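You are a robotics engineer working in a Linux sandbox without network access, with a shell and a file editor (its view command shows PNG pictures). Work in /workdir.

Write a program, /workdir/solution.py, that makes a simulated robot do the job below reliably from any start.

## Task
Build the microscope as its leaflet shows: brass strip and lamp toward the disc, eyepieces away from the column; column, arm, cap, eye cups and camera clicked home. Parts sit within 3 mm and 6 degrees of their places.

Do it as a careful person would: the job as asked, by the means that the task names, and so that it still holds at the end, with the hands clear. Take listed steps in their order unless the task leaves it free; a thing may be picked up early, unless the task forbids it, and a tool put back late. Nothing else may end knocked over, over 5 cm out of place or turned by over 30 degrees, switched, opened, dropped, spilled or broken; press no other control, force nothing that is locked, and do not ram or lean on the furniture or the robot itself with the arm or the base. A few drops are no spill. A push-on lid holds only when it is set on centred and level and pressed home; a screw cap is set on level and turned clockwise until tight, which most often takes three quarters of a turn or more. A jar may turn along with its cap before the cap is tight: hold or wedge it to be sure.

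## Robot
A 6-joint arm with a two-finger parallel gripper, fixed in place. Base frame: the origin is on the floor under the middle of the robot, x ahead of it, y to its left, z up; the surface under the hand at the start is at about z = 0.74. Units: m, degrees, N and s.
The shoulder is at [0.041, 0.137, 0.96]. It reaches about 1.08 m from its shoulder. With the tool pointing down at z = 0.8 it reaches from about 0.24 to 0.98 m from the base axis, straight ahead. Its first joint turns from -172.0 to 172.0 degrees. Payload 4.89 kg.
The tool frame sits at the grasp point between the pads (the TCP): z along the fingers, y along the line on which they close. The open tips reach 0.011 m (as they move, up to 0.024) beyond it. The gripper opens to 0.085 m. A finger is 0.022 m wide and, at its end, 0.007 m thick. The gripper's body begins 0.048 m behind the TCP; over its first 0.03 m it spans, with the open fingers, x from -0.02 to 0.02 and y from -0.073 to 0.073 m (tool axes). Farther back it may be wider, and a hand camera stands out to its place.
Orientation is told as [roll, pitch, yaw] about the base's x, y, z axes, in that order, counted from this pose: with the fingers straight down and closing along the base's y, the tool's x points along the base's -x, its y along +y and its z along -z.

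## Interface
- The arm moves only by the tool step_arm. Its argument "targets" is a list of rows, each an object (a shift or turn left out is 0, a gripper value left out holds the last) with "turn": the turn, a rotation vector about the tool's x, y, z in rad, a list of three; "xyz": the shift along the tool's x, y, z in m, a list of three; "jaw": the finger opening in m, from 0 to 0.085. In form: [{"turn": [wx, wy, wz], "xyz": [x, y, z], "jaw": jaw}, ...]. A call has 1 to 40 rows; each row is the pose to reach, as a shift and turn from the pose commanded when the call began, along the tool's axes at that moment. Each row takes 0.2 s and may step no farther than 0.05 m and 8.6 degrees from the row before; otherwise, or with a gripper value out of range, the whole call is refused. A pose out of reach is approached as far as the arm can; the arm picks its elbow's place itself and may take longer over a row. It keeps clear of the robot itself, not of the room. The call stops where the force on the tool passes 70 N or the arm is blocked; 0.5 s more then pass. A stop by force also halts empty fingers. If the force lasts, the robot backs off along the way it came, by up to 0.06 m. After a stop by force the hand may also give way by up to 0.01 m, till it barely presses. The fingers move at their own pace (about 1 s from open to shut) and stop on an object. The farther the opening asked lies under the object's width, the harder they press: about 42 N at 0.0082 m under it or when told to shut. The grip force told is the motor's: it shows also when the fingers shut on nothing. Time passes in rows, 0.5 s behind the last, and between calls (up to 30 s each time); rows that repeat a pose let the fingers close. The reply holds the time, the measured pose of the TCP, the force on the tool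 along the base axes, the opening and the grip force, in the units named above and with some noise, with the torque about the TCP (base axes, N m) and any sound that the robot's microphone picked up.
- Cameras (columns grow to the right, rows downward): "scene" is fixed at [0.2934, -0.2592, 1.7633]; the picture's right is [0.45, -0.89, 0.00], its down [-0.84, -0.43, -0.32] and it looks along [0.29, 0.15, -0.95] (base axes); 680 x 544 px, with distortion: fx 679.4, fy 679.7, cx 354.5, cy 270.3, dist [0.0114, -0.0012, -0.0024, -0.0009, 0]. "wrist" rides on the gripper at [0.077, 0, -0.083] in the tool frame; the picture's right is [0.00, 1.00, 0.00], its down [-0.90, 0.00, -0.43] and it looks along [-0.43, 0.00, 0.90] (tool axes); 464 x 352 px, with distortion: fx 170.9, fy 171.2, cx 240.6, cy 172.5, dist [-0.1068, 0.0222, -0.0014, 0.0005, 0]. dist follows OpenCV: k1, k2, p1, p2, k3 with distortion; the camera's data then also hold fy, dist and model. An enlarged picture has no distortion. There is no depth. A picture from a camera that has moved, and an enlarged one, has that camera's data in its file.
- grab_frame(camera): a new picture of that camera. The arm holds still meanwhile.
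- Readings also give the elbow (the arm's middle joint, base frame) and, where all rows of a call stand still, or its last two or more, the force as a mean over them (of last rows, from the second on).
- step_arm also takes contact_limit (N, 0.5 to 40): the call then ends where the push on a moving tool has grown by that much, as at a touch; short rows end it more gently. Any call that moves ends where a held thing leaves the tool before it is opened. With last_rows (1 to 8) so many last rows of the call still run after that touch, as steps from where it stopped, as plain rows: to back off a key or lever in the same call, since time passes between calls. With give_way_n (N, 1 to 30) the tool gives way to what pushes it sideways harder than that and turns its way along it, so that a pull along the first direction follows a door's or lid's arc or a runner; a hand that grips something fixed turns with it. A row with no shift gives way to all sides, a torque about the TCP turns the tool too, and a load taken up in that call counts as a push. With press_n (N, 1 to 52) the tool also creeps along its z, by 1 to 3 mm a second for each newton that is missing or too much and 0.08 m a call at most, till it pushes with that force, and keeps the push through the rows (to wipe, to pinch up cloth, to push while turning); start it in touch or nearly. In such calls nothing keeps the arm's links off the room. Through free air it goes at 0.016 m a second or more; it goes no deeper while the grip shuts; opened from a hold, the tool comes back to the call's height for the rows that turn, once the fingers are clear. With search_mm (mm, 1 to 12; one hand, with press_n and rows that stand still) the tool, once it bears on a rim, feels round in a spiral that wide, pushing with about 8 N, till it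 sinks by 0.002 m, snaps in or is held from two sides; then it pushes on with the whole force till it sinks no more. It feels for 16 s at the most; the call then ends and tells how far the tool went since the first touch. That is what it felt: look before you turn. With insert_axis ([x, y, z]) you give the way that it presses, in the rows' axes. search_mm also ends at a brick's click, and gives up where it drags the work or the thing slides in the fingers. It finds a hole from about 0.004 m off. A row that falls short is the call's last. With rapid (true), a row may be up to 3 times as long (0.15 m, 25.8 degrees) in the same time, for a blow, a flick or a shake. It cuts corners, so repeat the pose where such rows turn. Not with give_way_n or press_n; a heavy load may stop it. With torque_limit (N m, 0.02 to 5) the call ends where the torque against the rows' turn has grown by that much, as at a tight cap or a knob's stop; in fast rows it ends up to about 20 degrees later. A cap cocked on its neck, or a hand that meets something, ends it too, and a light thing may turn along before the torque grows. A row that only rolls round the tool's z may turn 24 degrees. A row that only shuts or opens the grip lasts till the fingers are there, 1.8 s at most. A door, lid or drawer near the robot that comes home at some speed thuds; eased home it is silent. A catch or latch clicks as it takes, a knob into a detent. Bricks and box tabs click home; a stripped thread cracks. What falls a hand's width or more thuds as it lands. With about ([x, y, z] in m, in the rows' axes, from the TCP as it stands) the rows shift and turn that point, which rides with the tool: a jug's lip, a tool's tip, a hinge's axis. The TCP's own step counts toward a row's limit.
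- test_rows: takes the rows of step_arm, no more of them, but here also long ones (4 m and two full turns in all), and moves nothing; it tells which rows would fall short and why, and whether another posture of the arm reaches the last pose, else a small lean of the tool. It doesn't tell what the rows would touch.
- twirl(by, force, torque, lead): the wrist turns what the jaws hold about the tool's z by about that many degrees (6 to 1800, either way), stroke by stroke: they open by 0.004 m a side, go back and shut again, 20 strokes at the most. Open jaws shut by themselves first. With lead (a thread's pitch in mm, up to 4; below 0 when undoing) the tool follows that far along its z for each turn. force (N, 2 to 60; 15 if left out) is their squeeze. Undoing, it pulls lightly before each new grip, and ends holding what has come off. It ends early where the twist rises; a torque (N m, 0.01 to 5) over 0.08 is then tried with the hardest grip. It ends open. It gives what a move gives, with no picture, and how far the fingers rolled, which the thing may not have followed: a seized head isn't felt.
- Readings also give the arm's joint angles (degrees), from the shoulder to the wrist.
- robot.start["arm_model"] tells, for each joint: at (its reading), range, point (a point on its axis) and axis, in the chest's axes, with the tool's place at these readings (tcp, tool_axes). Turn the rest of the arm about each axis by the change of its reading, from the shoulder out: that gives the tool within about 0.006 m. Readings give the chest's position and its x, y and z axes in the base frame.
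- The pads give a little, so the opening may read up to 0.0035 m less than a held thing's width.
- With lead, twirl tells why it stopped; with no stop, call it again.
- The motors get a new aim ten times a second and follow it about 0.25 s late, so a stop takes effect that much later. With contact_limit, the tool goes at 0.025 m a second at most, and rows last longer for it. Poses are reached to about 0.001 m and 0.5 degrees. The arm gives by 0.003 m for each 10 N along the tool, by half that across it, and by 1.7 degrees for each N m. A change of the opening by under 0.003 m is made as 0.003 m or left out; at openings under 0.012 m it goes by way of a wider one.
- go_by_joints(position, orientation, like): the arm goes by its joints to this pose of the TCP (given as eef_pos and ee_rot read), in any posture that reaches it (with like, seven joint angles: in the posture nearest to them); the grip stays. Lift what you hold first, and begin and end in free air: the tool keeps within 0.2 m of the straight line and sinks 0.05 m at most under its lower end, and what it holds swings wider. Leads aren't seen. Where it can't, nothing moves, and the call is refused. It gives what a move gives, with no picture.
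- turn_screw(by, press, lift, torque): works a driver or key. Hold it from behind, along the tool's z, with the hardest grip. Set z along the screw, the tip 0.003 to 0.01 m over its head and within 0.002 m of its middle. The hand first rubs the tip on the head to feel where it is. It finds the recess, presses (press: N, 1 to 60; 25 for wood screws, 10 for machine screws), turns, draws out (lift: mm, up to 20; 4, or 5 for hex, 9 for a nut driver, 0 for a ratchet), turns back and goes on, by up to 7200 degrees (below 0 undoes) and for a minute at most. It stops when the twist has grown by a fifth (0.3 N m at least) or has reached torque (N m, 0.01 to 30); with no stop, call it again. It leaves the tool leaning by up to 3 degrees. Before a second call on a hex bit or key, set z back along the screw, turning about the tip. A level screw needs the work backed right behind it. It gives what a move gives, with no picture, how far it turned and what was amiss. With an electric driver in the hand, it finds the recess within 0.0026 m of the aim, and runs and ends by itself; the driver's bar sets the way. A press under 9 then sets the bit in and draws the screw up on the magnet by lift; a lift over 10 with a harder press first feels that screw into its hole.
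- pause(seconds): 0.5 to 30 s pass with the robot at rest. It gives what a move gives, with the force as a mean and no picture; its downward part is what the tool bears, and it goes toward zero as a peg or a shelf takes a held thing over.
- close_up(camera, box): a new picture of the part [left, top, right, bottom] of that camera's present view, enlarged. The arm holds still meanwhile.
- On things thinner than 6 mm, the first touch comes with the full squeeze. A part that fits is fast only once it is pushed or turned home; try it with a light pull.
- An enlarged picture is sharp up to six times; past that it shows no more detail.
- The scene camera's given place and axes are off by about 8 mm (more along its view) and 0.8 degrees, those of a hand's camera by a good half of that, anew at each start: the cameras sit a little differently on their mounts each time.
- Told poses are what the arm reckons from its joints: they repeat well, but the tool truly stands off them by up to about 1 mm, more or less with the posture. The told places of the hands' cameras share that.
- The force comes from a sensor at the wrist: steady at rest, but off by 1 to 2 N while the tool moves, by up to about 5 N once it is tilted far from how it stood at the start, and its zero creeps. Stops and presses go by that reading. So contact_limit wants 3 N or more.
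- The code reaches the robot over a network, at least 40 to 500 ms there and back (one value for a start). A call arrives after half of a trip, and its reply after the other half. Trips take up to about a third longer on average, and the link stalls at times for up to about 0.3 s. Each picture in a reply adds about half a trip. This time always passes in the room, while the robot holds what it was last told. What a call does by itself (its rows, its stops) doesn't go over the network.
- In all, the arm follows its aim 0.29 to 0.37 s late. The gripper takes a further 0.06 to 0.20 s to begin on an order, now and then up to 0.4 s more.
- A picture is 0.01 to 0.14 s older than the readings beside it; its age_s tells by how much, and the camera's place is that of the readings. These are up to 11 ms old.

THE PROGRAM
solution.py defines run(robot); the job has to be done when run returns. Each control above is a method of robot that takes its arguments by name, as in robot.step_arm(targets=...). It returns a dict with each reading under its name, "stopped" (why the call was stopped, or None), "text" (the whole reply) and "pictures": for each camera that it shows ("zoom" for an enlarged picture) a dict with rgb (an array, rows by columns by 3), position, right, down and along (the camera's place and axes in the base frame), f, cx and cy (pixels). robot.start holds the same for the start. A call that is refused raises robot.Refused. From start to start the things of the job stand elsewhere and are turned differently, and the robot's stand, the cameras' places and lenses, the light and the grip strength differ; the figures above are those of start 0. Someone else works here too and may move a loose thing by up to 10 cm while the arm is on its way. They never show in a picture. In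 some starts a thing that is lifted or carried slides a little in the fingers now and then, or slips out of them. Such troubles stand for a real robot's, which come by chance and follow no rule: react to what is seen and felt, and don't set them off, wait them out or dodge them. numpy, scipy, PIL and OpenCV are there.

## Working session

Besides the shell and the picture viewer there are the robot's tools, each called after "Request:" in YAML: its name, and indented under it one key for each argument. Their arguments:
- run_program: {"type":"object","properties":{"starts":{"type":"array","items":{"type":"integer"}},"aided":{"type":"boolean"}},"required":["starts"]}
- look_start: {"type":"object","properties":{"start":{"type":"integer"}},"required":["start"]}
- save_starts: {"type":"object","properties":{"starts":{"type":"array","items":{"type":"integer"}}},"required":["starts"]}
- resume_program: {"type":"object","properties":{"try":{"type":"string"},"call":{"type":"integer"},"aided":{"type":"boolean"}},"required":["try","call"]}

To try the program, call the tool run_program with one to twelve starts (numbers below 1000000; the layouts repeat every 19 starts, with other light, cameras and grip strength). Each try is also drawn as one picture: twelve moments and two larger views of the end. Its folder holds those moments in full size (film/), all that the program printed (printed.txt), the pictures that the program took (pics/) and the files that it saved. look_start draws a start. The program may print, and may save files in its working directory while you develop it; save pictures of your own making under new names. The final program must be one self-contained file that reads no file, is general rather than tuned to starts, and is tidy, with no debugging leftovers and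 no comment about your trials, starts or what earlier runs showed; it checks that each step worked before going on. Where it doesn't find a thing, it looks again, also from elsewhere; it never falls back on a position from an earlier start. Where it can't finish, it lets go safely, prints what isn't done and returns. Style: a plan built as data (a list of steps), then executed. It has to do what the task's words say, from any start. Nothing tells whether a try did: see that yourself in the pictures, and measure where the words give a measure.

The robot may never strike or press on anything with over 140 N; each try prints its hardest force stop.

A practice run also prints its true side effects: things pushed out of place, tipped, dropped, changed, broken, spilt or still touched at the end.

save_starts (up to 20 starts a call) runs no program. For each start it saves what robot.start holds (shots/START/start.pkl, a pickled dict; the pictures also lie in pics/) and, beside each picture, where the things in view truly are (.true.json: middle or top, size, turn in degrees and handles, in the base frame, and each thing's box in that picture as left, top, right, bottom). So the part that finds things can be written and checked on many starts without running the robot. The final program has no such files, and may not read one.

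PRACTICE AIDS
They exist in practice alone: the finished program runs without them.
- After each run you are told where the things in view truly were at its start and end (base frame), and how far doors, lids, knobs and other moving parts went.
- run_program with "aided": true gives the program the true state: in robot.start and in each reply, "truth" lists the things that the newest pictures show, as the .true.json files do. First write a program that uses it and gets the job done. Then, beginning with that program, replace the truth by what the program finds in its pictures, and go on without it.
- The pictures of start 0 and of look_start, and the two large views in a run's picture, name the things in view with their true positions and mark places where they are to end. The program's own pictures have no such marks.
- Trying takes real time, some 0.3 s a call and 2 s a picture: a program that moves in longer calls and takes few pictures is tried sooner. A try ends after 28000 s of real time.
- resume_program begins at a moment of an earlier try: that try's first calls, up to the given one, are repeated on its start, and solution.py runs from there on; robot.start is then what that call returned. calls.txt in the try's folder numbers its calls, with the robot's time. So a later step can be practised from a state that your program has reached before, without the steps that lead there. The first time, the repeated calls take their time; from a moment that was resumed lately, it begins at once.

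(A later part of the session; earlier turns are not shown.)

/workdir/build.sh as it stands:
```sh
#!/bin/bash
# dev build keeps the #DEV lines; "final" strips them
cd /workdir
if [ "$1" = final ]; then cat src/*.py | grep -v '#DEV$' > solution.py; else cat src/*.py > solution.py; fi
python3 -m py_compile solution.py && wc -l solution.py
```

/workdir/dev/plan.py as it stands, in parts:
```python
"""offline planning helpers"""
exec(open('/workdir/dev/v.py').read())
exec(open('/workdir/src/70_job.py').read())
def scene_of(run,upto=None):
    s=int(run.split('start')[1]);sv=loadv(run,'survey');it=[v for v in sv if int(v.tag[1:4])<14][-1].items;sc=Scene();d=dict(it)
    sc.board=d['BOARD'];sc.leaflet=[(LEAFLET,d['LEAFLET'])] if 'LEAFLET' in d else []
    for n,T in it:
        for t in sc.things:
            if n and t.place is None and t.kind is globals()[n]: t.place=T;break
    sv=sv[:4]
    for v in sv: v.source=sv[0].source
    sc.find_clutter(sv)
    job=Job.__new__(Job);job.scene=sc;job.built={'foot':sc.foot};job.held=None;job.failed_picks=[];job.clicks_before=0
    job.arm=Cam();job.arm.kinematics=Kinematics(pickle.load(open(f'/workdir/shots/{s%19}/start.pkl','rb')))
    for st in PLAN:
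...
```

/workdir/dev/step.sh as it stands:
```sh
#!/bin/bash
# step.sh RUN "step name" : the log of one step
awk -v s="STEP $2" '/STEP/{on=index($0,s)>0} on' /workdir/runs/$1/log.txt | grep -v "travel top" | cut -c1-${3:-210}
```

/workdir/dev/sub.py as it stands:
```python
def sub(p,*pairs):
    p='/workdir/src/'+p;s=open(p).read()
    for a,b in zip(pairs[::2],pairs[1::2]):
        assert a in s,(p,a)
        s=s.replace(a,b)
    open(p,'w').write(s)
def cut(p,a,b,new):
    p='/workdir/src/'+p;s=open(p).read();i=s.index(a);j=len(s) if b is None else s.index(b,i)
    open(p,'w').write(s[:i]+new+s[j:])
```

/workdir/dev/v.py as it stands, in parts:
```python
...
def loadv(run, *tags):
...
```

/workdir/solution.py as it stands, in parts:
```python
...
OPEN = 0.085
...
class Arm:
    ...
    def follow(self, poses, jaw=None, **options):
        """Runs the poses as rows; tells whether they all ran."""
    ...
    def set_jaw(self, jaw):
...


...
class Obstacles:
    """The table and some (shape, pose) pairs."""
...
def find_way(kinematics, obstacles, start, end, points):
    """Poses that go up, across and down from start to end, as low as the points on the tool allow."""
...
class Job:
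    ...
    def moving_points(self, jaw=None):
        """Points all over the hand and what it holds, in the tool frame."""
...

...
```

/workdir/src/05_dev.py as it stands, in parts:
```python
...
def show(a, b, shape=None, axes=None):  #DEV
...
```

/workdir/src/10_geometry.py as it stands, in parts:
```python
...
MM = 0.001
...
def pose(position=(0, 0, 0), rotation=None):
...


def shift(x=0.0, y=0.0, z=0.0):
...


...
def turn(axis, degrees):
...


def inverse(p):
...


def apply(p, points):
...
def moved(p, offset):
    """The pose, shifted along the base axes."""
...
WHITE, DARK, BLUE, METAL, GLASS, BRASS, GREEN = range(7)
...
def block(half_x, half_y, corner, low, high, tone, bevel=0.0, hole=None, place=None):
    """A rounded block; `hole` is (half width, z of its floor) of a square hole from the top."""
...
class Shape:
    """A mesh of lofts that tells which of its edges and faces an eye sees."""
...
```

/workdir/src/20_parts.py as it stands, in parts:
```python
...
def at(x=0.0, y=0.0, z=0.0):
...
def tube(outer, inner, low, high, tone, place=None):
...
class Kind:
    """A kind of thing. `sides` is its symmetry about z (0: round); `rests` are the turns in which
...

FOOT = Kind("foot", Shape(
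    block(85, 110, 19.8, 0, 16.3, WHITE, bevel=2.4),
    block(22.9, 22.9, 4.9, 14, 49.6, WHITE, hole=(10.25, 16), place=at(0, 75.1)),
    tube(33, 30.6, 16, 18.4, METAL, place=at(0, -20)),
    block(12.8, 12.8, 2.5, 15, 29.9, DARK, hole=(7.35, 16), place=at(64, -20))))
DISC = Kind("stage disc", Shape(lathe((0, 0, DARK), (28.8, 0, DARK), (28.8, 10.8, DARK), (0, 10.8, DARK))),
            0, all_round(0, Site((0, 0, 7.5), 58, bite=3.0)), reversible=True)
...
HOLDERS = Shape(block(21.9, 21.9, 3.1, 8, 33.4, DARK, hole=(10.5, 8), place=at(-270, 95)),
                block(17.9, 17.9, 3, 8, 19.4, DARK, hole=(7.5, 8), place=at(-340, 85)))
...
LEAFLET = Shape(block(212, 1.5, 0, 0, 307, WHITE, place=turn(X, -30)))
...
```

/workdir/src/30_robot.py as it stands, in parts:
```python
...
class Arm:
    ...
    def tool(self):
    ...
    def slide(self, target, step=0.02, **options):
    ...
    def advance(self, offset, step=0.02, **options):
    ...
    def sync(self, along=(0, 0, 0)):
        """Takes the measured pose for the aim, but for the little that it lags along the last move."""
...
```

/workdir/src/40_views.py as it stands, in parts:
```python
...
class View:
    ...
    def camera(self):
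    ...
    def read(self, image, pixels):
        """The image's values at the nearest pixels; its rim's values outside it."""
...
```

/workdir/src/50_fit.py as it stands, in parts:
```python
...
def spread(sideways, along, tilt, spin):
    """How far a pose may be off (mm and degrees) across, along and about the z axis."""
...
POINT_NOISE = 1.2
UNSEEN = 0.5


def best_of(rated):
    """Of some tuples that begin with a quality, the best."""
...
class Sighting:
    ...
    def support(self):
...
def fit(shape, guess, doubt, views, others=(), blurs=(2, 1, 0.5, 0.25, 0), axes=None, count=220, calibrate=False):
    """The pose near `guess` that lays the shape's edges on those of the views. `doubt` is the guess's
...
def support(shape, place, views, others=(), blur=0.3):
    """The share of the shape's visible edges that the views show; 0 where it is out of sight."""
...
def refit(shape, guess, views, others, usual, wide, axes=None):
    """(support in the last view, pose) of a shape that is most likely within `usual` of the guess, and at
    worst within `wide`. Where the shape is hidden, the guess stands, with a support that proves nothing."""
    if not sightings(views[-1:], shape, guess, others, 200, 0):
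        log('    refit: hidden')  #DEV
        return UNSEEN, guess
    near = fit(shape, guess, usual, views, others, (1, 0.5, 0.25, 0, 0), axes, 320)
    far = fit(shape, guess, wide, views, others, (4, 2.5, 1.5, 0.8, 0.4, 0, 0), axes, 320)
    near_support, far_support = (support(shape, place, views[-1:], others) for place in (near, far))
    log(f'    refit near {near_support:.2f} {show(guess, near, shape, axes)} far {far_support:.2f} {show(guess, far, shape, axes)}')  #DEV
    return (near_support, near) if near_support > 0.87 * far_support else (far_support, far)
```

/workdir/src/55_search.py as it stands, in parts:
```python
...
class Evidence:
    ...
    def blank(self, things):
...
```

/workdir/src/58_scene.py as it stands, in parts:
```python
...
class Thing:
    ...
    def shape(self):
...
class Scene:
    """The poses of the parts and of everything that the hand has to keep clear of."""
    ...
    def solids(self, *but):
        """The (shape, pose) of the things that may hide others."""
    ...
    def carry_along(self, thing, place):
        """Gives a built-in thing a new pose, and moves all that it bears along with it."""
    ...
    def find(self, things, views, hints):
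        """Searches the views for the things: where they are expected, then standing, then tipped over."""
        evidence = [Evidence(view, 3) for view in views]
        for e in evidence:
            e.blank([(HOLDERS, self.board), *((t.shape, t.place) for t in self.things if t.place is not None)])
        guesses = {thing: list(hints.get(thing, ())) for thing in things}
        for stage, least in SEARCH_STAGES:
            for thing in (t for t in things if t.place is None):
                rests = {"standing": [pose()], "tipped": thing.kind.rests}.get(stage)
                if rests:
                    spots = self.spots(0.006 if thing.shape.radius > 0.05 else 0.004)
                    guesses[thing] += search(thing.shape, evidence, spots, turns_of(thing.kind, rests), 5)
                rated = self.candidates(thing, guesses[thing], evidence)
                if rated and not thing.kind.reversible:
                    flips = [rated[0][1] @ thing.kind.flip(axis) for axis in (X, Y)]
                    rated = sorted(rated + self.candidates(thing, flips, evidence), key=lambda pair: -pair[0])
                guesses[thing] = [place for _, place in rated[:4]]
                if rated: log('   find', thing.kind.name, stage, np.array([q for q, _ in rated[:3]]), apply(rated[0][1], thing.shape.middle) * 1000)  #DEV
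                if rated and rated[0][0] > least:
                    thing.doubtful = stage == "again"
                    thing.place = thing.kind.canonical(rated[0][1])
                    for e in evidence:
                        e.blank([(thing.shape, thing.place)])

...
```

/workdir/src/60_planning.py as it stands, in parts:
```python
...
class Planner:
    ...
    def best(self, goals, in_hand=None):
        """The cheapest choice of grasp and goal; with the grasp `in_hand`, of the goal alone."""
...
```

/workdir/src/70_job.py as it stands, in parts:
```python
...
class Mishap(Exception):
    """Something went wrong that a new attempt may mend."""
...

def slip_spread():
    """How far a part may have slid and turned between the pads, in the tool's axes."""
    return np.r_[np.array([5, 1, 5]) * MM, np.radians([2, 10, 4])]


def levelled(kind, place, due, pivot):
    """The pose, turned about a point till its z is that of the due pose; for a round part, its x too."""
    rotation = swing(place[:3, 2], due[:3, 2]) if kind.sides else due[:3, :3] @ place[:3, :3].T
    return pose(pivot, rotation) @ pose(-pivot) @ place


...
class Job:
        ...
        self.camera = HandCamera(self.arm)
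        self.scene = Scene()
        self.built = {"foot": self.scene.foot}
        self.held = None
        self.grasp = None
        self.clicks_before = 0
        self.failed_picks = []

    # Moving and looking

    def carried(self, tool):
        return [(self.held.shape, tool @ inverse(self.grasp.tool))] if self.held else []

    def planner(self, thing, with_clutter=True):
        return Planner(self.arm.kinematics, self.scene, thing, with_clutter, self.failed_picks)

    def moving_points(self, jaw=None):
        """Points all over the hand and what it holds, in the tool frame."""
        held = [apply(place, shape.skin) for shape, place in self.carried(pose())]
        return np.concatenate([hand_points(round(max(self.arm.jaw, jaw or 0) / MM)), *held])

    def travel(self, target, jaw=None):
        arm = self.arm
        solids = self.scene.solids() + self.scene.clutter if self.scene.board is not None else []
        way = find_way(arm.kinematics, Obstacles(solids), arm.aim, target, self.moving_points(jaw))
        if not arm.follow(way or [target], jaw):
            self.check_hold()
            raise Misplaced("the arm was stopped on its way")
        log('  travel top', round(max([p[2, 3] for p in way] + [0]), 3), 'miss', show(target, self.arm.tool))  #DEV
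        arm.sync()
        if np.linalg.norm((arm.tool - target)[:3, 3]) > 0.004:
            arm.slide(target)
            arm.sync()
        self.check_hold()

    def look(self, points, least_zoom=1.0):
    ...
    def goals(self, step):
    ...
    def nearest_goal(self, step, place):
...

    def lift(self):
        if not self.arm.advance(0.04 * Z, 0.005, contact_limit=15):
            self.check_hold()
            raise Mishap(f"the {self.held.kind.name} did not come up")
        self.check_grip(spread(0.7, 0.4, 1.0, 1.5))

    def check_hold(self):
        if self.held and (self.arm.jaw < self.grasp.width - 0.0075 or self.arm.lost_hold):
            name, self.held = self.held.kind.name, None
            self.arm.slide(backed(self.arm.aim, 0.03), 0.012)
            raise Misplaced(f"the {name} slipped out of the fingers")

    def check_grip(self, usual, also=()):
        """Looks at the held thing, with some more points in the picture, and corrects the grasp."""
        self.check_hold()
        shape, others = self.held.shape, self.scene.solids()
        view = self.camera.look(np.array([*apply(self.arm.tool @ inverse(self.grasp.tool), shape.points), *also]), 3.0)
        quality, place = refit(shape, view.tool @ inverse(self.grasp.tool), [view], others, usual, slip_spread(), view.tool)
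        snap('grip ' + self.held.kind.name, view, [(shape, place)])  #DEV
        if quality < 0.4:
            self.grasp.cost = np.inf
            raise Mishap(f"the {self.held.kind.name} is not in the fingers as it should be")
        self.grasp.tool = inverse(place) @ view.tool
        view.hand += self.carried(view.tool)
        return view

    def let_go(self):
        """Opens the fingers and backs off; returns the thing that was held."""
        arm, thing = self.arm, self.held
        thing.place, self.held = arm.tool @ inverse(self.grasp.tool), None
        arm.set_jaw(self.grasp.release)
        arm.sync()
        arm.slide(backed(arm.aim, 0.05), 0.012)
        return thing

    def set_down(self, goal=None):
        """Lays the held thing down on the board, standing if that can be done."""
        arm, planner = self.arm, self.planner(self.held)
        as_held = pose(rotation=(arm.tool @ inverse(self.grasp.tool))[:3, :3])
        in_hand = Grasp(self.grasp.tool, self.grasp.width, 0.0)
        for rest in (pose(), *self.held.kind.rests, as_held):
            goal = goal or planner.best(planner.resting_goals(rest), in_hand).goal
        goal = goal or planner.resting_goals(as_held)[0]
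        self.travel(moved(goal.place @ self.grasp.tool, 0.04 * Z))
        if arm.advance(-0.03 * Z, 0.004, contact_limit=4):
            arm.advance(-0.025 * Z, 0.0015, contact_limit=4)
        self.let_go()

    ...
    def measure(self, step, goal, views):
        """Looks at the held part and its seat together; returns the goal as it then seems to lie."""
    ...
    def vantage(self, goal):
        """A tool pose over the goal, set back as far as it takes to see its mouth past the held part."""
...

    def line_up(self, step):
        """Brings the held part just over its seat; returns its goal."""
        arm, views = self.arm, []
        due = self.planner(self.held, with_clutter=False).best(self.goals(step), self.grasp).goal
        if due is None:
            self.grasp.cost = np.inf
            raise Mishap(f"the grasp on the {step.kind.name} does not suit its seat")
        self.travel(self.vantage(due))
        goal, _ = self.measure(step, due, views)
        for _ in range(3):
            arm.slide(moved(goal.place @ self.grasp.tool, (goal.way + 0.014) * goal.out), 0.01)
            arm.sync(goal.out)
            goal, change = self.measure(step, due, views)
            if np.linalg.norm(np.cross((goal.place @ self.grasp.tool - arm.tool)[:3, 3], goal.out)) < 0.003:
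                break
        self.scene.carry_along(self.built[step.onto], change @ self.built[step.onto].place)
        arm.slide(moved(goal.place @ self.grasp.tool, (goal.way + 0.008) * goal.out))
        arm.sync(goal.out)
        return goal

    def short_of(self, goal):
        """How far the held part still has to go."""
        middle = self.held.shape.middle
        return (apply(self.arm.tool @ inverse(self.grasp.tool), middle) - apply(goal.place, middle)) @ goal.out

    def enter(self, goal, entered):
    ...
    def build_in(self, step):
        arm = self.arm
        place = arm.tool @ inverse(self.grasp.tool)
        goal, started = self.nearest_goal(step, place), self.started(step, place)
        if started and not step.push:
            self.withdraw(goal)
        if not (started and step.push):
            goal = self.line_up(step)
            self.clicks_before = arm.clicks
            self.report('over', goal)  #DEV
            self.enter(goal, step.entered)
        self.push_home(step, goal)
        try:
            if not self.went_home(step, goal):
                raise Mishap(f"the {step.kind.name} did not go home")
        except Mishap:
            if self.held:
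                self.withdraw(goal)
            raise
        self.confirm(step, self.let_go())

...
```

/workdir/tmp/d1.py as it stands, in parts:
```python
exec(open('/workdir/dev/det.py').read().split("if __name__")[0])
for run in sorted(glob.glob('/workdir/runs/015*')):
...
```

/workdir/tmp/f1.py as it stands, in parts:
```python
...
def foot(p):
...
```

```bash
cd /workdir && cat dev/det.py dev/v.py | head -70; cat > tmp/g2.py <<'EOF'
exec(open('/workdir/dev/plan.py').read())
import glob,time,sys
log=lambda *a:None
def slid(tool,place):
    pivot=tool@shift(z=0.012)
    return [*(pivot@turn(Y,a)@inverse(pivot)@place for a in (-50,-36,-23,-11,11,23,36,50)),*(moved(place,-d*MM*Z) for d in (7,14,21))]
for run in sys.argv[1:]:
    n=0
    for v in loadv(run,'grip'):
        name,T=v.items[0];S=globals()[name].shape
        q0=support(S,T,[v]);n+=1
        if q0>0.8: continue
        ps=[fit(S,g,slip_spread(),[v],(),(4,2.5,1.5,.8,.4,0,0),v.tool,320) for g in slid(v.tool,T)]
        q,p=best_of((support(S,p,[v]),p) for p in ps)
        if q>q0/0.92: print(run,v.tag,round(q0,2),round(q,2),show(T,p,S,v.tool),flush=True)
    print(run,n)
EOF
(python3 tmp/g2.py 020_start27 020_start30 020_start22 020_start36 015_start9 > tmp/o1.txt 2>&1 &) ; python3 tmp/g2.py 020_start23 020_start37 020_start34 015_start7 015_start1; sleep 20; cat tmp/o1.txt
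```

```text
"""offline detection test: python3 dev/det.py run..."""
exec(open('/workdir/dev/v.py').read())
def dataset(run):
    s=int(run.split('start')[1]);sc=Scene()
    if run.startswith('007'):
        fn=f'/workdir/tmp/ds_{run}.pkl';c,vs=load(s);c.green=np.array([85.0,120.0,102.0]);sv=vs[:4]
        if not os.path.exists(fn):
            sc.board=find_board(sv);f=sc.find_foot(sv,True)
            sc.foot.place=fit(FOOT.shape,f,spread(5,.3,.02,3),vs,blurs=(5,3,2,1,.5,0,0),count=400,calibrate=True)
            sc.fit_board(sv);sc.find_leaflet(sv[1],sv)
            pickle.dump((sc.board,sc.foot.place,[p for _,p in sc.leaflet],c.mount),open(fn,'wb'))
        sc.board,sc.foot.place,l,c.mount=pickle.load(open(fn,'rb'));sc.leaflet=[(LEAFLET,p) for p in l]
    else:
        sv=loadv(run,'v005','v006','v007','v008','v009','v010');sv=[v for v in sv if 'survey' in v.tag][:4];it=dict(sv[0].items)
        for v in sv: v.source=sv[0].source
        sc.board,sc.foot.place=it['BOARD'],it['FOOT'];sc.leaflet=[(LEAFLET,it['LEAFLET'])] if 'LEAFLET' in it else []
    return s,sc,sv
def errors(s,sc):
    tr=truth(s);out=[]
    for t in sc.things:
        if t.place is None: out.append('MISSING '+t.kind.name);continue
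        x=min((x for k,x in tr if k is t.kind),key=lambda x:np.linalg.norm(t.middle-x['centre']))
        d=np.linalg.norm(t.middle-x['centre'])*1000;tl=angle_between(t.place[:3,2],Z);dy=(heading(t.place)-x['yaw']+180)%360-180
        if d>2 or abs(tl-x['tilt'])>1.5 or (t.kind.sides==1 and abs(dy)>3): out.append(f"{t.kind.name} {d:.1f}mm tilt {tl:.1f}/{x['tilt']} dyaw {dy:.0f}")
    return out
if __name__=='__main__':
  for run in sys.argv[1:]:
    s,sc,sv=dataset(run);lines=[];log=lambda *a: lines.append(a);t0=time.time()
    col=[t for t in sc.things if t.kind is COLUMN][0];loose=sc.things[1:]
    sc.find_clutter(sv);sc.find(loose,sv,{col:[sc.board@COLUMN_HOLDER@turn(Z,a) for a in(0,90,180,270)]});t1=time.time()
    ev=[Evidence(v,3) for v in sv];o=[]
    for t in loose:
        if t.place is not None:
            su=support(t.shape,t.place,sv,sc.solids(t));q=likeness(t.shape,t.place,ev,sc.solids(t));o.append(f'{t.kind.name.split()[-1][:4]} {su*100:.0f}/{q*100:.0f}'+'?'*t.doubtful)
    open(f'/workdir/tmp/det_{run}.log','w').write('\n'.join(' '.join(map(str,l)) for l in lines))
    print(run,f'{t1-t0:.0f}s','leaflet' if sc.leaflet else 'NO LEAFLET',' '.join(o),'\n   ERR',errors(s,sc),flush=True)
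"""views.pkl helpers and joint dimension fit (development only)"""
exec(open('/workdir/dev/off.py').read())
def loadv(run, *tags):
    out=[]
    with open(f'/workdir/runs/{run}/views.pkl','rb') as fh:
        while True:
            try: name,rgb,known,f,centre,tool,jaw,mount,items=pickle.load(fh)
            except EOFError: break
            if tags and not any(t in name for t in tags): continue
            c=Cam();c.mount=mount;c.told_mount=mount;c.green=np.array([85.0,120.0,102.0])
            v=View([dict(rgb=rgb,f=f,cx=centre[0],cy=centre[1])],tool,jaw,c);v.known=known;v.tag=name;v.items=items;v.run=run;out.append(v)
    return out
def fitpar(build,par,free,views,doubt=spread(1.5,1.5,2,2),blurs=(1,.6,.4,.25,.15,0,0),others=lambda v:[],prior=1.0):
    par=dict(par);Ts=[v.items[0][1] for v in views];n=len(free)
    for blur in blurs:
        S=build(par);Sd=[build({**par,k:par[k]+0.02}) for k in free];rows=[]
        for v,T in zip(views,Ts):
            eye=apply(inverse(T),v.eye);e,P,D=S.outline(eye,500,lambda p:v.shows(apply(T,p)))
            s=Sighting(v,S,T,others(v),500,blur*MM);seen=~v.hidden(apply(T,P),others(v));e,P=e[seen],P[seen]
            a,b=S.points[S.edges[e,0]],S.points[S.edges[e,1]];fr=(np.linalg.norm(P-a,axis=1)/np.linalg.norm(b-a,axis=1))[:,None]
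            Jp=np.array([(((S2.points[S.edges[e,0]]*(1-fr)+S2.points[S.edges[e,1]]*fr-P)@T[:3,:3].T)*s.gradient).sum(1)/0.02 for S2 in Sd]).T.reshape(len(P),n)
            pv=T@pose(S.middle);rows.append((s,Jp,s.jacobian(pv)*doubt,pv))
        x=np.zeros(n+6*len(views))
        for _ in range(5):
            H=np.diag(np.r_[np.full(n,1/prior**2),np.ones(6*len(views))]);g=np.zeros(len(x))
            for i,(s,Jp,Jt,pv) in enumerate(rows):
                idx=np.r_[np.arange(n),n+6*i+np.arange(6)];J=np.c_[Jp,Jt];t,w=s.match(J@x[idx]);W=J.T*(w*s.weights/(1.2*s.blur)**2)
                H[np.ix_(idx,idx)]+=W@J;g[idx]+=W@t
            x=np.linalg.solve(H,g)
        for i,k in enumerate(free): par[k]+=x[i]
        Ts=[nudged(r[3],x[n+6*i:n+6*i+6]*doubt)@inverse(r[3])@T for i,(r,T) in enumerate(zip(rows,Ts))]
    sd=np.sqrt(np.diag(np.linalg.inv(H)));S=build(par)
    print(' '.join(f'{k}={par[k]:.2f}'+('?' if sd[i]>0.15 else '') for i,k in enumerate(free)))
    print('  support',np.array([support(S,T,[v],others(v)) for v,T in zip(views,Ts)]))
020_start23 51
020_start37 v029_grip_column 0.66 0.77 [-1.23 -0.37 25.27][-0.03 0.44 2.24]
020_start37 v030_grip_column 0.62 0.78 [-1.09 -0.37 25.53][-0.01 0.67 2.11]
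020_start37 v032_grip_column 0.62 0.77 [-54.28 -0.05 -6.43][ -0.16 -37.39  3.09]
020_start37 v062_grip_column_cap 0.74 0.81 [ 1.33 0.07 -1.6 ][-0.02 1.47 0.05]
020_start37 50
020_start34 50
015_start7 v052_grip_focus_arm 0.19 0.28 [ 34.98  1.9 -30.44][ -0.92 -51.84 -0.41]
015_start7 v060_grip_focus_arm 0.22 0.27 [ 22.73  0.55 -28.15][ 1.2 -39.17  0.02]
015_start7 v091_grip_eyepiece 0.69 0.85 [ 1.19 0.04 -1.35][ 0.01 -0.37 -0.35]
015_start7 v098_grip_eyepiece 0.67 0.84 [ 1.19 0.04 -1.38][ 0.03 -0.4 -0.02]
015_start7 v099_grip_eyepiece 0.7 0.86 [ 1.14 0.05 -1.32][ 0.01 -0.39 0.54]
015_start7 v101_grip_eyepiece 0.69 0.86 [ 1.18 0.04 -1.39][ 0.04 -0.41 0.05]
015_start7 v103_grip_eyepiece 0.6 0.73 [ 1.29 0.03 -1.38][-0.03 -0.1 -0.29]
015_start7 v113_grip_eyepiece 0.68 0.85 [ 1.19 0.02 -1.38][ 0.05 -0.43 0.44]
015_start7 v114_grip_eyepiece 0.67 0.83 [ 1.17 0.02 -1.35][ 0.09 -0.42 0.35]
015_start7 v116_grip_eyepiece 0.68 0.84 [ 1.15 0.01 -1.3 ][ 0.07 -0.41 1.46]
015_start7 v118_grip_eyepiece 0.58 0.72 [ 1.34 0.02 -1.42][ 0.03 -0.06 0.92]
015_start7 61
015_start1 v028_grip_lamp 0.76 0.84 [ 3.99 0.64 -2.07][-2.41 -6.03 -1.89]
015_start1 v098_grip_eyepiece 0.66 0.8 [ 1.27 0.02 -1.37][ 0.06 -0.36 -1.04]
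015_start1 v099_grip_eyepiece 0.66 0.81 [ 1.21 0.07 -1.29][-0.09 -0.32 -1.16]
015_start1 v101_grip_eyepiece 0.66 0.81 [ 1.16 0.03 -1.28][ 0.01 -0.44 -2.12]
015_start1 v103_grip_eyepiece 0.57 0.69 [ 1.5 -0.04 -1.49][ 0.25 0.1 -3.24]
015_start1 v107_grip_eyepiece 0.66 0.82 [ 1.28 0.05 -1.36][-0.  -0.29 -1.34]
015_start1 v108_grip_eyepiece 0.65 0.81 [ 1.23 0.07 -1.35][-0.07 -0.43 -0.65]
015_start1 v110_grip_eyepiece 0.66 0.81 [ 1.11 0.05 -1.18][-0.  -0.43 -0.69]
015_start1 v112_grip_eyepiece 0.55 0.68 [ 1.42 -0.01 -1.42][ 0.19 -0.02 -0.79]
015_start1 v121_grip_eye_cup 0.49 0.61 [ 4.77 -0.08 -5.72][0.27 2.97 0.55]
015_start1 63
020_start27 v026_grip_lamp 0.68 0.74 [-0.61 -0.06 1.16][ 2.25 -0.07 0.79]
020_start27 v035_grip_column 0.74 0.83 [-0.21 0.13 13.84][-0.05 0.06 -0.37]
020_start27 v036_grip_column 0.69 0.84 [-0.56 0.1 15.17][-0.03 0.22 -0.28]
020_start27 v038_grip_column 0.68 0.8 [-46.49  0.71 -17.97][ 0.11 -34.2  1.06]
020_start27 v083_grip_binocular_head 0.34 0.77 [18.17 -0.33 10. ][-0.66 40.23 4.34]
020_start27 v102_grip_binocular_head 0.43 0.8 [-8.56 0.39 -1.72][ -1.1 -13.62  0.01]
020_start27 53
020_start30 v038_grip_sleeve 0.64 0.92 [2.92 0.05 4.28][-0.43 -4.02 0.01]
020_start30 v040_grip_sleeve 0.66 0.91 [2.17 0.15 3.95][-0.94 -6.87 -0.03]
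020_start30 v042_grip_sleeve 0.59 0.91 [2.55 0.14 3.96][-0.94 -6.  0.06]
020_start30 53
020_start22 51
020_start36 50
015_start9 v096_grip_eyepiece 0.67 0.8 [ 1.28 0.09 -1.59][ 0.02 -0.38 0.01]
015_start9 v097_grip_eyepiece 0.68 0.82 [ 1.14 0.04 -1.39][ 0.2 -0.38 0.82]
015_start9 v099_grip_eyepiece 0.68 0.83 [ 1.2  0.12 -1.53][-0.04 -0.45 1.06]
015_start9 v101_grip_eyepiece 0.6 0.71 [ 1.63 -0.05 -1.75][0.56 0.38 0.57]
015_start9 v105_grip_eyepiece 0.67 0.81 [ 1.24 0.07 -1.54][ 0.03 -0.41 1.71]
015_start9 v106_grip_eyepiece 0.71 0.83 [ 1.16 0.08 -1.43][ 0.08 -0.4 -0.36]
015_start9 v108_grip_eyepiece 0.69 0.84 [ 1.19 0.08 -1.48][ 0.06 -0.44 -0.05]
015_start9 58
```

```bash
cd /workdir && dev/step.sh 020_start37 "column" 200 | grep -v -E "travel top" | head -24; python3 tmp/m2.py runs/020_start37 4 400 500 28 29 30 32
```

```text
[ 154.3] STEP column 62
[ 154.3]   plan 0.08 direct True started False grasp [  0.     0.   183.81] [-0. -0. -1.] 0.02 pick [ 0. -0. -1.] put [ 0.  0. -1.] [-1. -0. -0.]
[ 159.5]     refit near 0.80 [ 0.1  0.31 -0.42][0.17 0.05 1.18] far 0.79 [-0.6  0.34 -1.08][0.2 0.73 1.22]
[ 164.2]     refit near 0.81 [ 0.22 0.05 -0.28][0.02 0.06 0.17] far 0.78 [-0.61 0.07 -0.63][0.04 0.8 0.18]
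[ 166.6]   shut width 20.0 of 20.0 force 34.7 [-0.5  0.   0.2] miss [-0.27 -0.59 -0.34][ 0.08 -0.06 0.32]
[ 169.2]     refit near 0.66 [ 0.65 -0.07 0.49][-0.15 0.  -2.26] far 0.65 [1.04 0.45 4.82][-0.09 -0.89 -5.28]
[ 172.5]     refit near 0.62 [-0.26 -0.02 -0.27][ 0.04 -0.27 -0.11] far 0.65 [0.03 0.08 7.86][ 0.04 -0.13 -0.64]
[ 172.5]     refit near 0.80 [-0.26 -0.17 -0.18][-0.13 -0.1  0.01] far 0.80 [-0.28 -0.15 -0.23][-0.15 -0.13 -0. ]
[ 175.0]     refit near 0.62 [-0.15 0.48 -0.25][-0.31 -0.11 -0.37] far 0.67 [0.38 0.96 6.81][-0.33 -0.22 -2.93]
[ 175.0]     refit near 0.78 [-0.36 -0.14 -0.23][-0.14 -0.1  0. ] far 0.79 [-0.38 -0.14 -0.31][-0.14 -0.11 -0.01]
[ 177.0]   over: left 46.6 of 34 [ 0.3  0.33 46.64][-0.04 -0.04 -0.15] F [-1.4 -2.1 27.5] w 20.0
[ 178.3]   caught: left 41.5 of 34 [ 0.7  0.13 41.44][-0.43 0.17 0.15] F [-0.4 -0.5 -1.1] w 20.0
[ 189.0]       >> the tool went since the first touch: [0.0039, 0.0006, -0.0297] / stopped in row 3: it sank and bears again, or is held from two sides; the commanded pose is now the measured one [-0.
[ 189.0]   search: left 7.4 of 34 [0.41 2.63 7.34][-1.32 0.69 2.44] F [-0.3 -0.6  1.9] w 20.0
[ 190.4]   bottom: left 7.4 of 34 [0.41 2.63 7.34][-1.32 0.59 2.44] F [-0.3 -0.7  1.8] w 20.0
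[ 192.8]       >> heard: snap [-4.3  2.  25. ]
[ 192.8]   press: left 1.2 of 34 [0.21 3.13 1.14][-0.93 0.48 2.54] F [-2.   -4.29 25.  ] w 20.0
[ 197.6]   checked: left 1.2 of 34 [0.31 3.13 1.14][-0.93 0.48 2.44] F [-0.7 -0.6  2.4] w 20.0
[ 201.1]     refit near 0.83 [ 0.26 0.24 -0.32][ 0.07 0.  -0.19] far 0.83 [ 0.26 0.3 -0.48][ 0.05 0.  -0.22]
[ 201.1]     refit near 0.83 [ 0.26 0.31 -0.53][ 0.04 0.  -0.19] far 0.83 [ 0.26 0.31 -0.52][ 0.05 0.  -0.19]
[ 201.1]   misfit [ 0.83  0.35 -0.32  0.07  0.19] in foot frame [ 0.25 0.35 -0.32][ 0.07 0.  -0.19]
[ 319.6] STEP column cap 82
[ 319.6]   plan 0.39 direct True started False grasp [ 0.    0.   26.85] [-0.  0. -1.] 0.028 pick [-0.  0. -1.] put [ 0.  0. -1.] [-1. -0. -0.]
[ 325.5]     refit near 0.75 [ 0.85 -0.09 0.28][ 0.03 0.12 -0.21] far 0.75 [ 0.74 -0.11 0.52][-0.12 1.54 -0.17]
```

View /workdir/tmp/a.png

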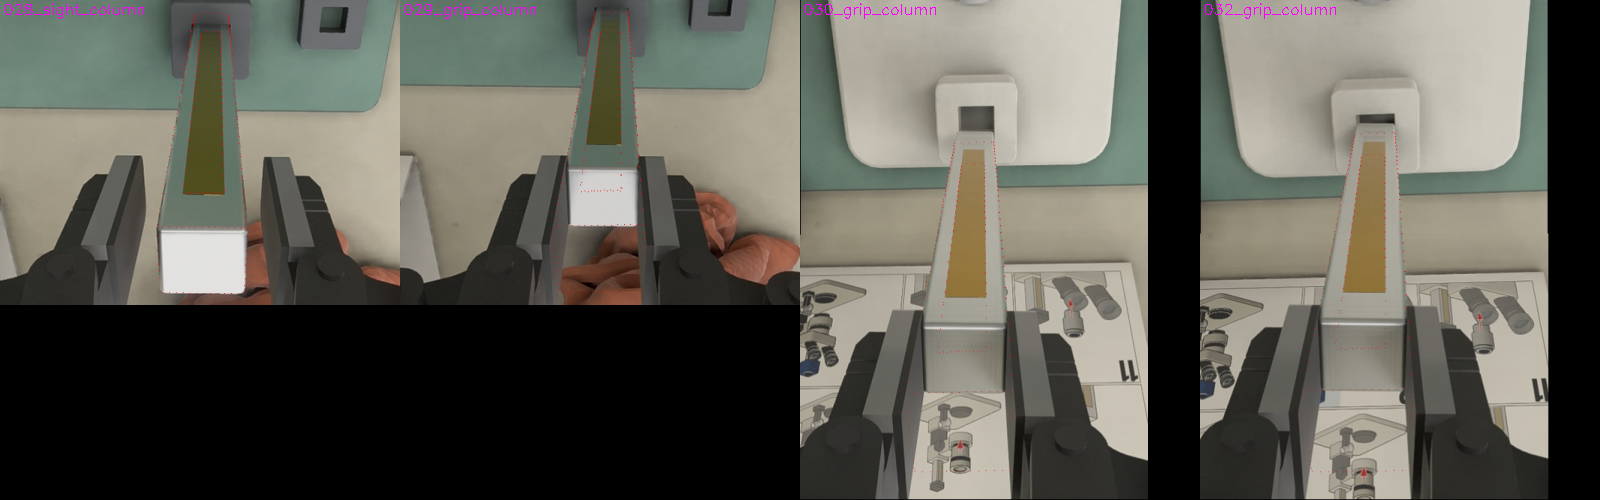

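```bash
cd /workdir && cat > tmp/e1.py <<'EOF'
exec(open('dev/sub.py').read())
sub('50_fit.py', "UNSEEN = 0.5\n", "UNSEEN = 0.5\nWIDE_BLURS = (4, 2.5, 1.5, 0.8, 0.4, 0, 0)\nSLIP_SPREAD = np.r_[np.array([5, 1, 5]) * MM, np.radians([2, 10, 4])]\n",
 "others, (4, 2.5, 1.5, 0.8, 0.4, 0, 0), axes, 320)", "others, WIDE_BLURS, axes, 320)",
 '''    return (near_support, near) if near_support > 0.87 * far_support else (far_support, far)
''', '''    return (near_support, near) if near_support > 0.87 * far_support else (far_support, far)


def refit_held(shape, guess, view, others, usual):
    """Like `refit`, for a shape between the pads, where it may also have slid down or swung."""
    rated = [refit(shape, guess, [view], others, usual, SLIP_SPREAD, view.tool)]
    pads = view.tool @ shift(z=0.012)
    swung = [pads @ turn(Y, angle) @ inverse(pads) @ guess for angle in (-50, -36, -23, -11, 11, 23, 36, 50)]
    slid = [moved(guess, -drop * MM * Z) for drop in (6, 12, 19, 26)]
    for start in swung + slid if rated[0][0] != UNSEEN else ():
        place = fit(shape, start, SLIP_SPREAD, [view], others, WIDE_BLURS, view.tool, 320)
        if (apply(guess, shape.middle) - apply(place, shape.middle))[2] > 2 * MM:
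            rated.append((0.93 * support(shape, place, [view], others), place))
    if best_of(rated) is not rated[0]: log(f'    SLID {best_of(rated)[0] / .93:.2f}', show(guess, best_of(rated)[1], shape, view.tool))  #DEV
    return best_of(rated)
''')
cut('70_job.py', "def slip_spread():", "def levelled(", "")
cut('70_job.py', "    def lift(self):", "    def check_hold(self):", '''    def lift(self):
        """Lifts the held thing clear of its place, and some more if it slides down in the fingers."""
        clear = self.held_middle[2] + 0.04
        for _ in range(2):
            if clear - self.held_middle[2] < 0.008:
                break
            if not self.arm.advance((clear - self.held_middle[2]) * Z, 0.005, contact_limit=15):
                self.check_hold()
                raise Mishap(f"the {self.held.kind.name} did not come up")
            self.check_grip(spread(0.7, 0.4, 1.0, 1.5))

''')
sub('70_job.py',
'''        shape, others = self.held.shape, self.scene.solids()
        view = self.camera.look(np.array([*apply(self.arm.tool @ inverse(self.grasp.tool), shape.points), *also]), 3.0)
        quality, place = refit(shape, view.tool @ inverse(self.grasp.tool), [view], others, usual, slip_spread(), view.tool)
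''', '''        shape = self.held.shape
        points = apply(self.held_place, shape.points)
        view = self.camera.look(np.array([*points, *(points - 0.008 * Z), *also]), 3.0)
        quality, place = refit_held(shape, view.tool @ inverse(self.grasp.tool), view, self.scene.solids(), usual)
''',
'''    # Moving and looking
''', '''    # Moving and looking

    @property
    def held_place(self):
        return self.arm.tool @ inverse(self.grasp.tool)

    @property
    def held_middle(self):
        return apply(self.held_place, self.held.shape.middle)
''',
"thing.place, self.held = arm.tool @ inverse(self.grasp.tool), None", "thing.place, self.held = self.held_place, None",
"pose(rotation=(arm.tool @ inverse(self.grasp.tool))[:3, :3])", "pose(rotation=self.held_place[:3, :3])",
'''        middle = self.held.shape.middle
        return (apply(self.arm.tool @ inverse(self.grasp.tool), middle) - apply(goal.place, middle)) @ goal.out
''', '''        return (self.held_middle - apply(goal.place, self.held.shape.middle)) @ goal.out
''',
'''        arm = self.arm
        place = arm.tool @ inverse(self.grasp.tool)
        goal, started = self.nearest_goal(step, place), self.started(step, place)
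''', '''        goal, started = self.nearest_goal(step, self.held_place), self.started(step, self.held_place)
''',
"            self.clicks_before = arm.clicks\n", "            self.clicks_before = self.arm.clicks\n")
cut('70_job.py', "    def line_up(self, step):", "    def short_of(self", '''    def suitable(self, step, goals):
        """The goal that the held part best reaches in its present grasp."""
        goal = self.planner(self.held, with_clutter=False).best(goals, self.grasp).goal
        if goal is None:
            self.grasp.cost = np.inf
            raise Mishap(f"the grasp on the {step.kind.name} does not suit its seat")
        return goal

    def hover(self, goal, gap):
        """Takes the held part to a gap over the mouth of its seat; backs off if it touches on the way."""
        free = self.arm.slide(moved(goal.place @ self.grasp.tool, (goal.way + gap) * goal.out), 0.005, contact_limit=12)
        if not free:
            log('  TOUCHED on the way')  #DEV
            self.check_hold()
            self.arm.advance(0.015 * goal.out)
        self.arm.sync(goal.out)

    def line_up(self, step):
        """Brings the held part just over its seat; returns its goal."""
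        due, views = self.suitable(step, self.goals(step)), []
        self.travel(self.vantage(due))
        goal, change = self.measure(step, due, views)
        for _ in range(3):
            self.hover(self.suitable(step, [goal]), 0.014)
            goal, change = self.measure(step, due, views)
            aside = np.cross((goal.place @ self.grasp.tool - self.arm.tool)[:3, 3], goal.out)
            if np.linalg.norm(aside) < 0.003:
                break
        self.scene.carry_along(self.built[step.onto], change @ self.built[step.onto].place)
        self.hover(goal, 0.008)
        return goal

''')
sub('20_parts.py', '''FOOT = Kind("foot", Shape(
    block(85, 110, 19.8, 0, 16.3, WHITE, bevel=2.4),
    block(22.9, 22.9, 4.9, 14, 49.6, WHITE, hole=(10.25, 16), place=at(0, 75.1)),
    tube(33, 30.6, 16, 18.4, METAL, place=at(0, -20)),
    block(12.8, 12.8, 2.5, 15, 29.9, DARK, hole=(7.35, 16), place=at(64, -20))))
''', '''SOCKETS = Shape(block(22.9, 22.9, 4.9, 14, 49.6, WHITE, hole=(10.25, 16), place=at(0, 75.1)),
                block(12.8, 12.8, 2.5, 15, 29.9, DARK, hole=(7.35, 16), place=at(64, -20)))
FOOT = Kind("foot", Shape(
    block(85, 110, 19.8, 0, 16.3, WHITE, bevel=2.4), tube(33, 30.6, 16, 18.4, METAL, place=at(0, -20)), *SOCKETS.lofts))
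''')
sub('58_scene.py', '''        for e in evidence:
            e.blank([(HOLDERS, self.board), *((t.shape, t.place) for t in self.things if t.place is not None)])
''', '''        parts = [(t.shape, t.place) for t in self.things if t.place is not None and t is not self.foot]
        for e in evidence:
            e.blank([(HOLDERS, self.board), (SOCKETS, self.foot.place), *parts])
''')
EOF
python3 tmp/e1.py; ./build.sh; cat > tmp/g3.py <<'EOF'
exec(open('/workdir/dev/det.py').read().split("if __name__")[0])
run='020_start35';sv=loadv(run,'v012','v013','v014','v015');it=sv[0].items
for v in sv: v.source=sv[0].source
sc=Scene();d=dict(it);sc.board=d['BOARD'];sc.leaflet=[(LEAFLET,d['LEAFLET'])]
for n,T in it:
    for t in sc.things:
        if n and t.place is None and t.kind is globals()[n]: t.place=T;break
log=print
sc.find([t for t in sc.things if t.place is None],sv,{})
EOF
python3 tmp/g3.py; (python3 dev/det.py 020_start22 020_start23 020_start27 020_start29 020_start30 015_start1 015_start13 > tmp/o1.txt 2>&1 &); python3 dev/det.py 020_start34 020_start35 020_start36 020_start37 015_start9 015_start14 015_start6; sleep 15; cat tmp/o1.txt
```

```text
2140 solution.py
   find stage disc standing [0.87 0.29 0.27] [562.72  22.35 771.87]
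020_start34 37s leaflet head 80/76 arm 85/75 colu 72/61 body 89/79 came 79/68 disc 89/85 slee 81/78 eyep 78/70 eyep 81/66 cup 81/78 cup 78/73 cap 84/76 lamp 85/74 adap 78/67 
   ERR ['sleeve 1.1mm tilt 12.6/16 dyaw 91']
020_start35 37s leaflet head 84/77 arm 85/75 colu 78/66 body 90/76 came 80/70 disc 90/86 slee 84/81 eyep 81/74 eyep 79/71 cup 87/83 cup 78/73 cap 82/74 lamp 88/74 adap 80/68 
   ERR []
020_start36 38s leaflet head 79/74 arm 85/75 colu 75/64 body 87/75 came 82/72 disc 87/84 slee 46/44? eyep 75/69 eyep 74/68 cup 80/76 cup 78/73 cap 82/75 lamp 86/75 adap 83/69 
   ERR ['binocular head 2.1mm tilt 0.3/0 dyaw 0', 'sleeve 2.1mm tilt 3.0/15 dyaw -162', 'lamp 2.1mm tilt 0.1/0 dyaw -2']
020_start37 40s leaflet head 78/73 arm 85/76 colu 72/61 body 88/75 came 83/76 disc 84/81 slee 86/84 eyep 74/68 eyep 72/65 cup 78/74 cup 75/71 cap 81/73 lamp 85/72 adap 82/65 
   ERR []
015_start9 86s leaflet head 74/70 arm 79/70 colu 67/56 body 80/72 came 76/69 disc 85/81 slee 76/70 eyep 73/64 eyep 70/63 cup 78/75 cup 71/68 cap 69/62 lamp 75/68 adap 73/58 
   ERR ['binocular head 2.2mm tilt 0.4/0 dyaw 0', 'column 2.3mm tilt 0.4/0 dyaw -1', 'stage disc 2.8mm tilt 1.6/0 dyaw -125', 'sleeve 3.1mm tilt 0.7/0 dyaw -89', 'column cap 2.4mm tilt 5.8/0 dyaw -90', 'lamp 3.3mm tilt 95.7/95 dyaw 1']
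015_start14 86s leaflet head 77/68 arm 85/74 colu 72/61 body 79/76 came 80/70 disc 84/81 slee 85/82 eyep 74/65 eyep 74/65 cup 81/77 cup 75/72 cap 83/75 lamp 82/75 adap 77/61 
   ERR []
015_start6 69s leaflet head 80/75 arm 86/75 colu 77/65 body 82/80 came 82/73 disc 89/85 slee 85/81 eyep 80/72 eyep 67/59 cup 83/78 cup 80/73 cap 82/75 lamp 76/67 adap 86/74 
   ERR []
020_start22 37s leaflet head 80/75 arm 85/74 colu 74/62 body 87/77 came 83/70 disc 84/80 eyep 75/69 eyep 72/64 cup 82/78 cup 76/70 cap 79/73 lamp 86/73 adap 78/67 
   ERR ['MISSING sleeve']
020_start23 32s leaflet head 78/75 arm 83/73 colu 73/62 body 86/71 came 81/72 disc 86/82 slee 87/84 eyep 76/68 eyep 76/67 cup 78/75 cup 76/72 cap 79/70 lamp 83/70 adap 68/58 
   ERR []
020_start27 32s leaflet head 80/72 arm 86/74 colu 76/65 body 89/75 came 84/73 disc 89/86 slee 85/82 eyep 76/68 eyep 75/67 cup 84/80 cup 79/76 cap 81/74 lamp 82/69 adap 88/75 
   ERR []
020_start29 32s leaflet head 81/74 arm 88/77 colu 78/66 body 88/77 came 84/72 disc 86/82 slee 84/78 eyep 78/71 eyep 75/65 cup 80/77 cup 81/76 cap 82/73 lamp 82/69 adap 85/73 
   ERR []
020_start30 32s leaflet head 75/71 arm 84/73 colu 70/59 body 86/74 came 78/69 disc 86/82 slee 82/80 eyep 74/65 eyep 67/58 cup 79/76 cup 76/72 cap 75/68 lamp 82/68 adap 74/61 
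   ERR []
015_start1 50s leaflet head 73/67 arm 80/70 colu 68/58 body 82/70 came 70/62 disc 76/73 slee 78/74 eyep 68/63 eyep 68/61 cup 76/72 cup 71/67 cap 78/70 lamp 76/68 adap 68/58 
   ERR ['sleeve 2.4mm tilt 17.4/18 dyaw -180', 'lamp 0.6mm tilt 76.2/75 dyaw 9']
015_start13 72s leaflet head 75/70 arm 83/72 colu 72/61 body 87/76 came 81/72 disc 87/83 slee 82/70 eyep 73/65 eyep 72/64 cup 78/74 cup 77/72 cap 82/75 lamp 81/74 adap 75/64 
   ERR []
```

```bash
cd /workdir && cat > dev/stress.py <<'EOF'


# practice harness: lets go of parts on the way
_travel, _explore = Job.travel, Job.explore
_S = {'dropped': set(), 'rng': None}
def _explore2(self):
    _S['rng'] = np.random.default_rng(int(self.arm.robot.start['pictures']['wrist']['rgb'].sum()) % 100000)
    _explore(self)
def _travel2(self, target, jaw=None):
    if self.held and id(self.held) not in _S['dropped']:
        _S['dropped'].add(id(self.held))
        if _S['rng'].random() < 0.55:
            arm = self.arm
            way = find_way(arm.kinematics, Obstacles(self.scene.solids() + self.scene.clutter), arm.aim, target, self.moving_points(jaw))
            k = max(1, int(len(way) * _S['rng'].uniform(0.15, 0.9)))
            arm.follow(way[:k])
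            w = self.grasp.width
            log('DROP', self.held.kind.name, k, len(way), self.held_middle * 1000)
            arm.set_jaw(min(w + 0.012, OPEN))
            self.check_hold()
    _travel(self, target, jaw)
Job.travel, Job.explore = _travel2, _explore2
EOF
./build.sh; cat dev/stress.py >> solution.py
```

```text
2140 solution.py
```

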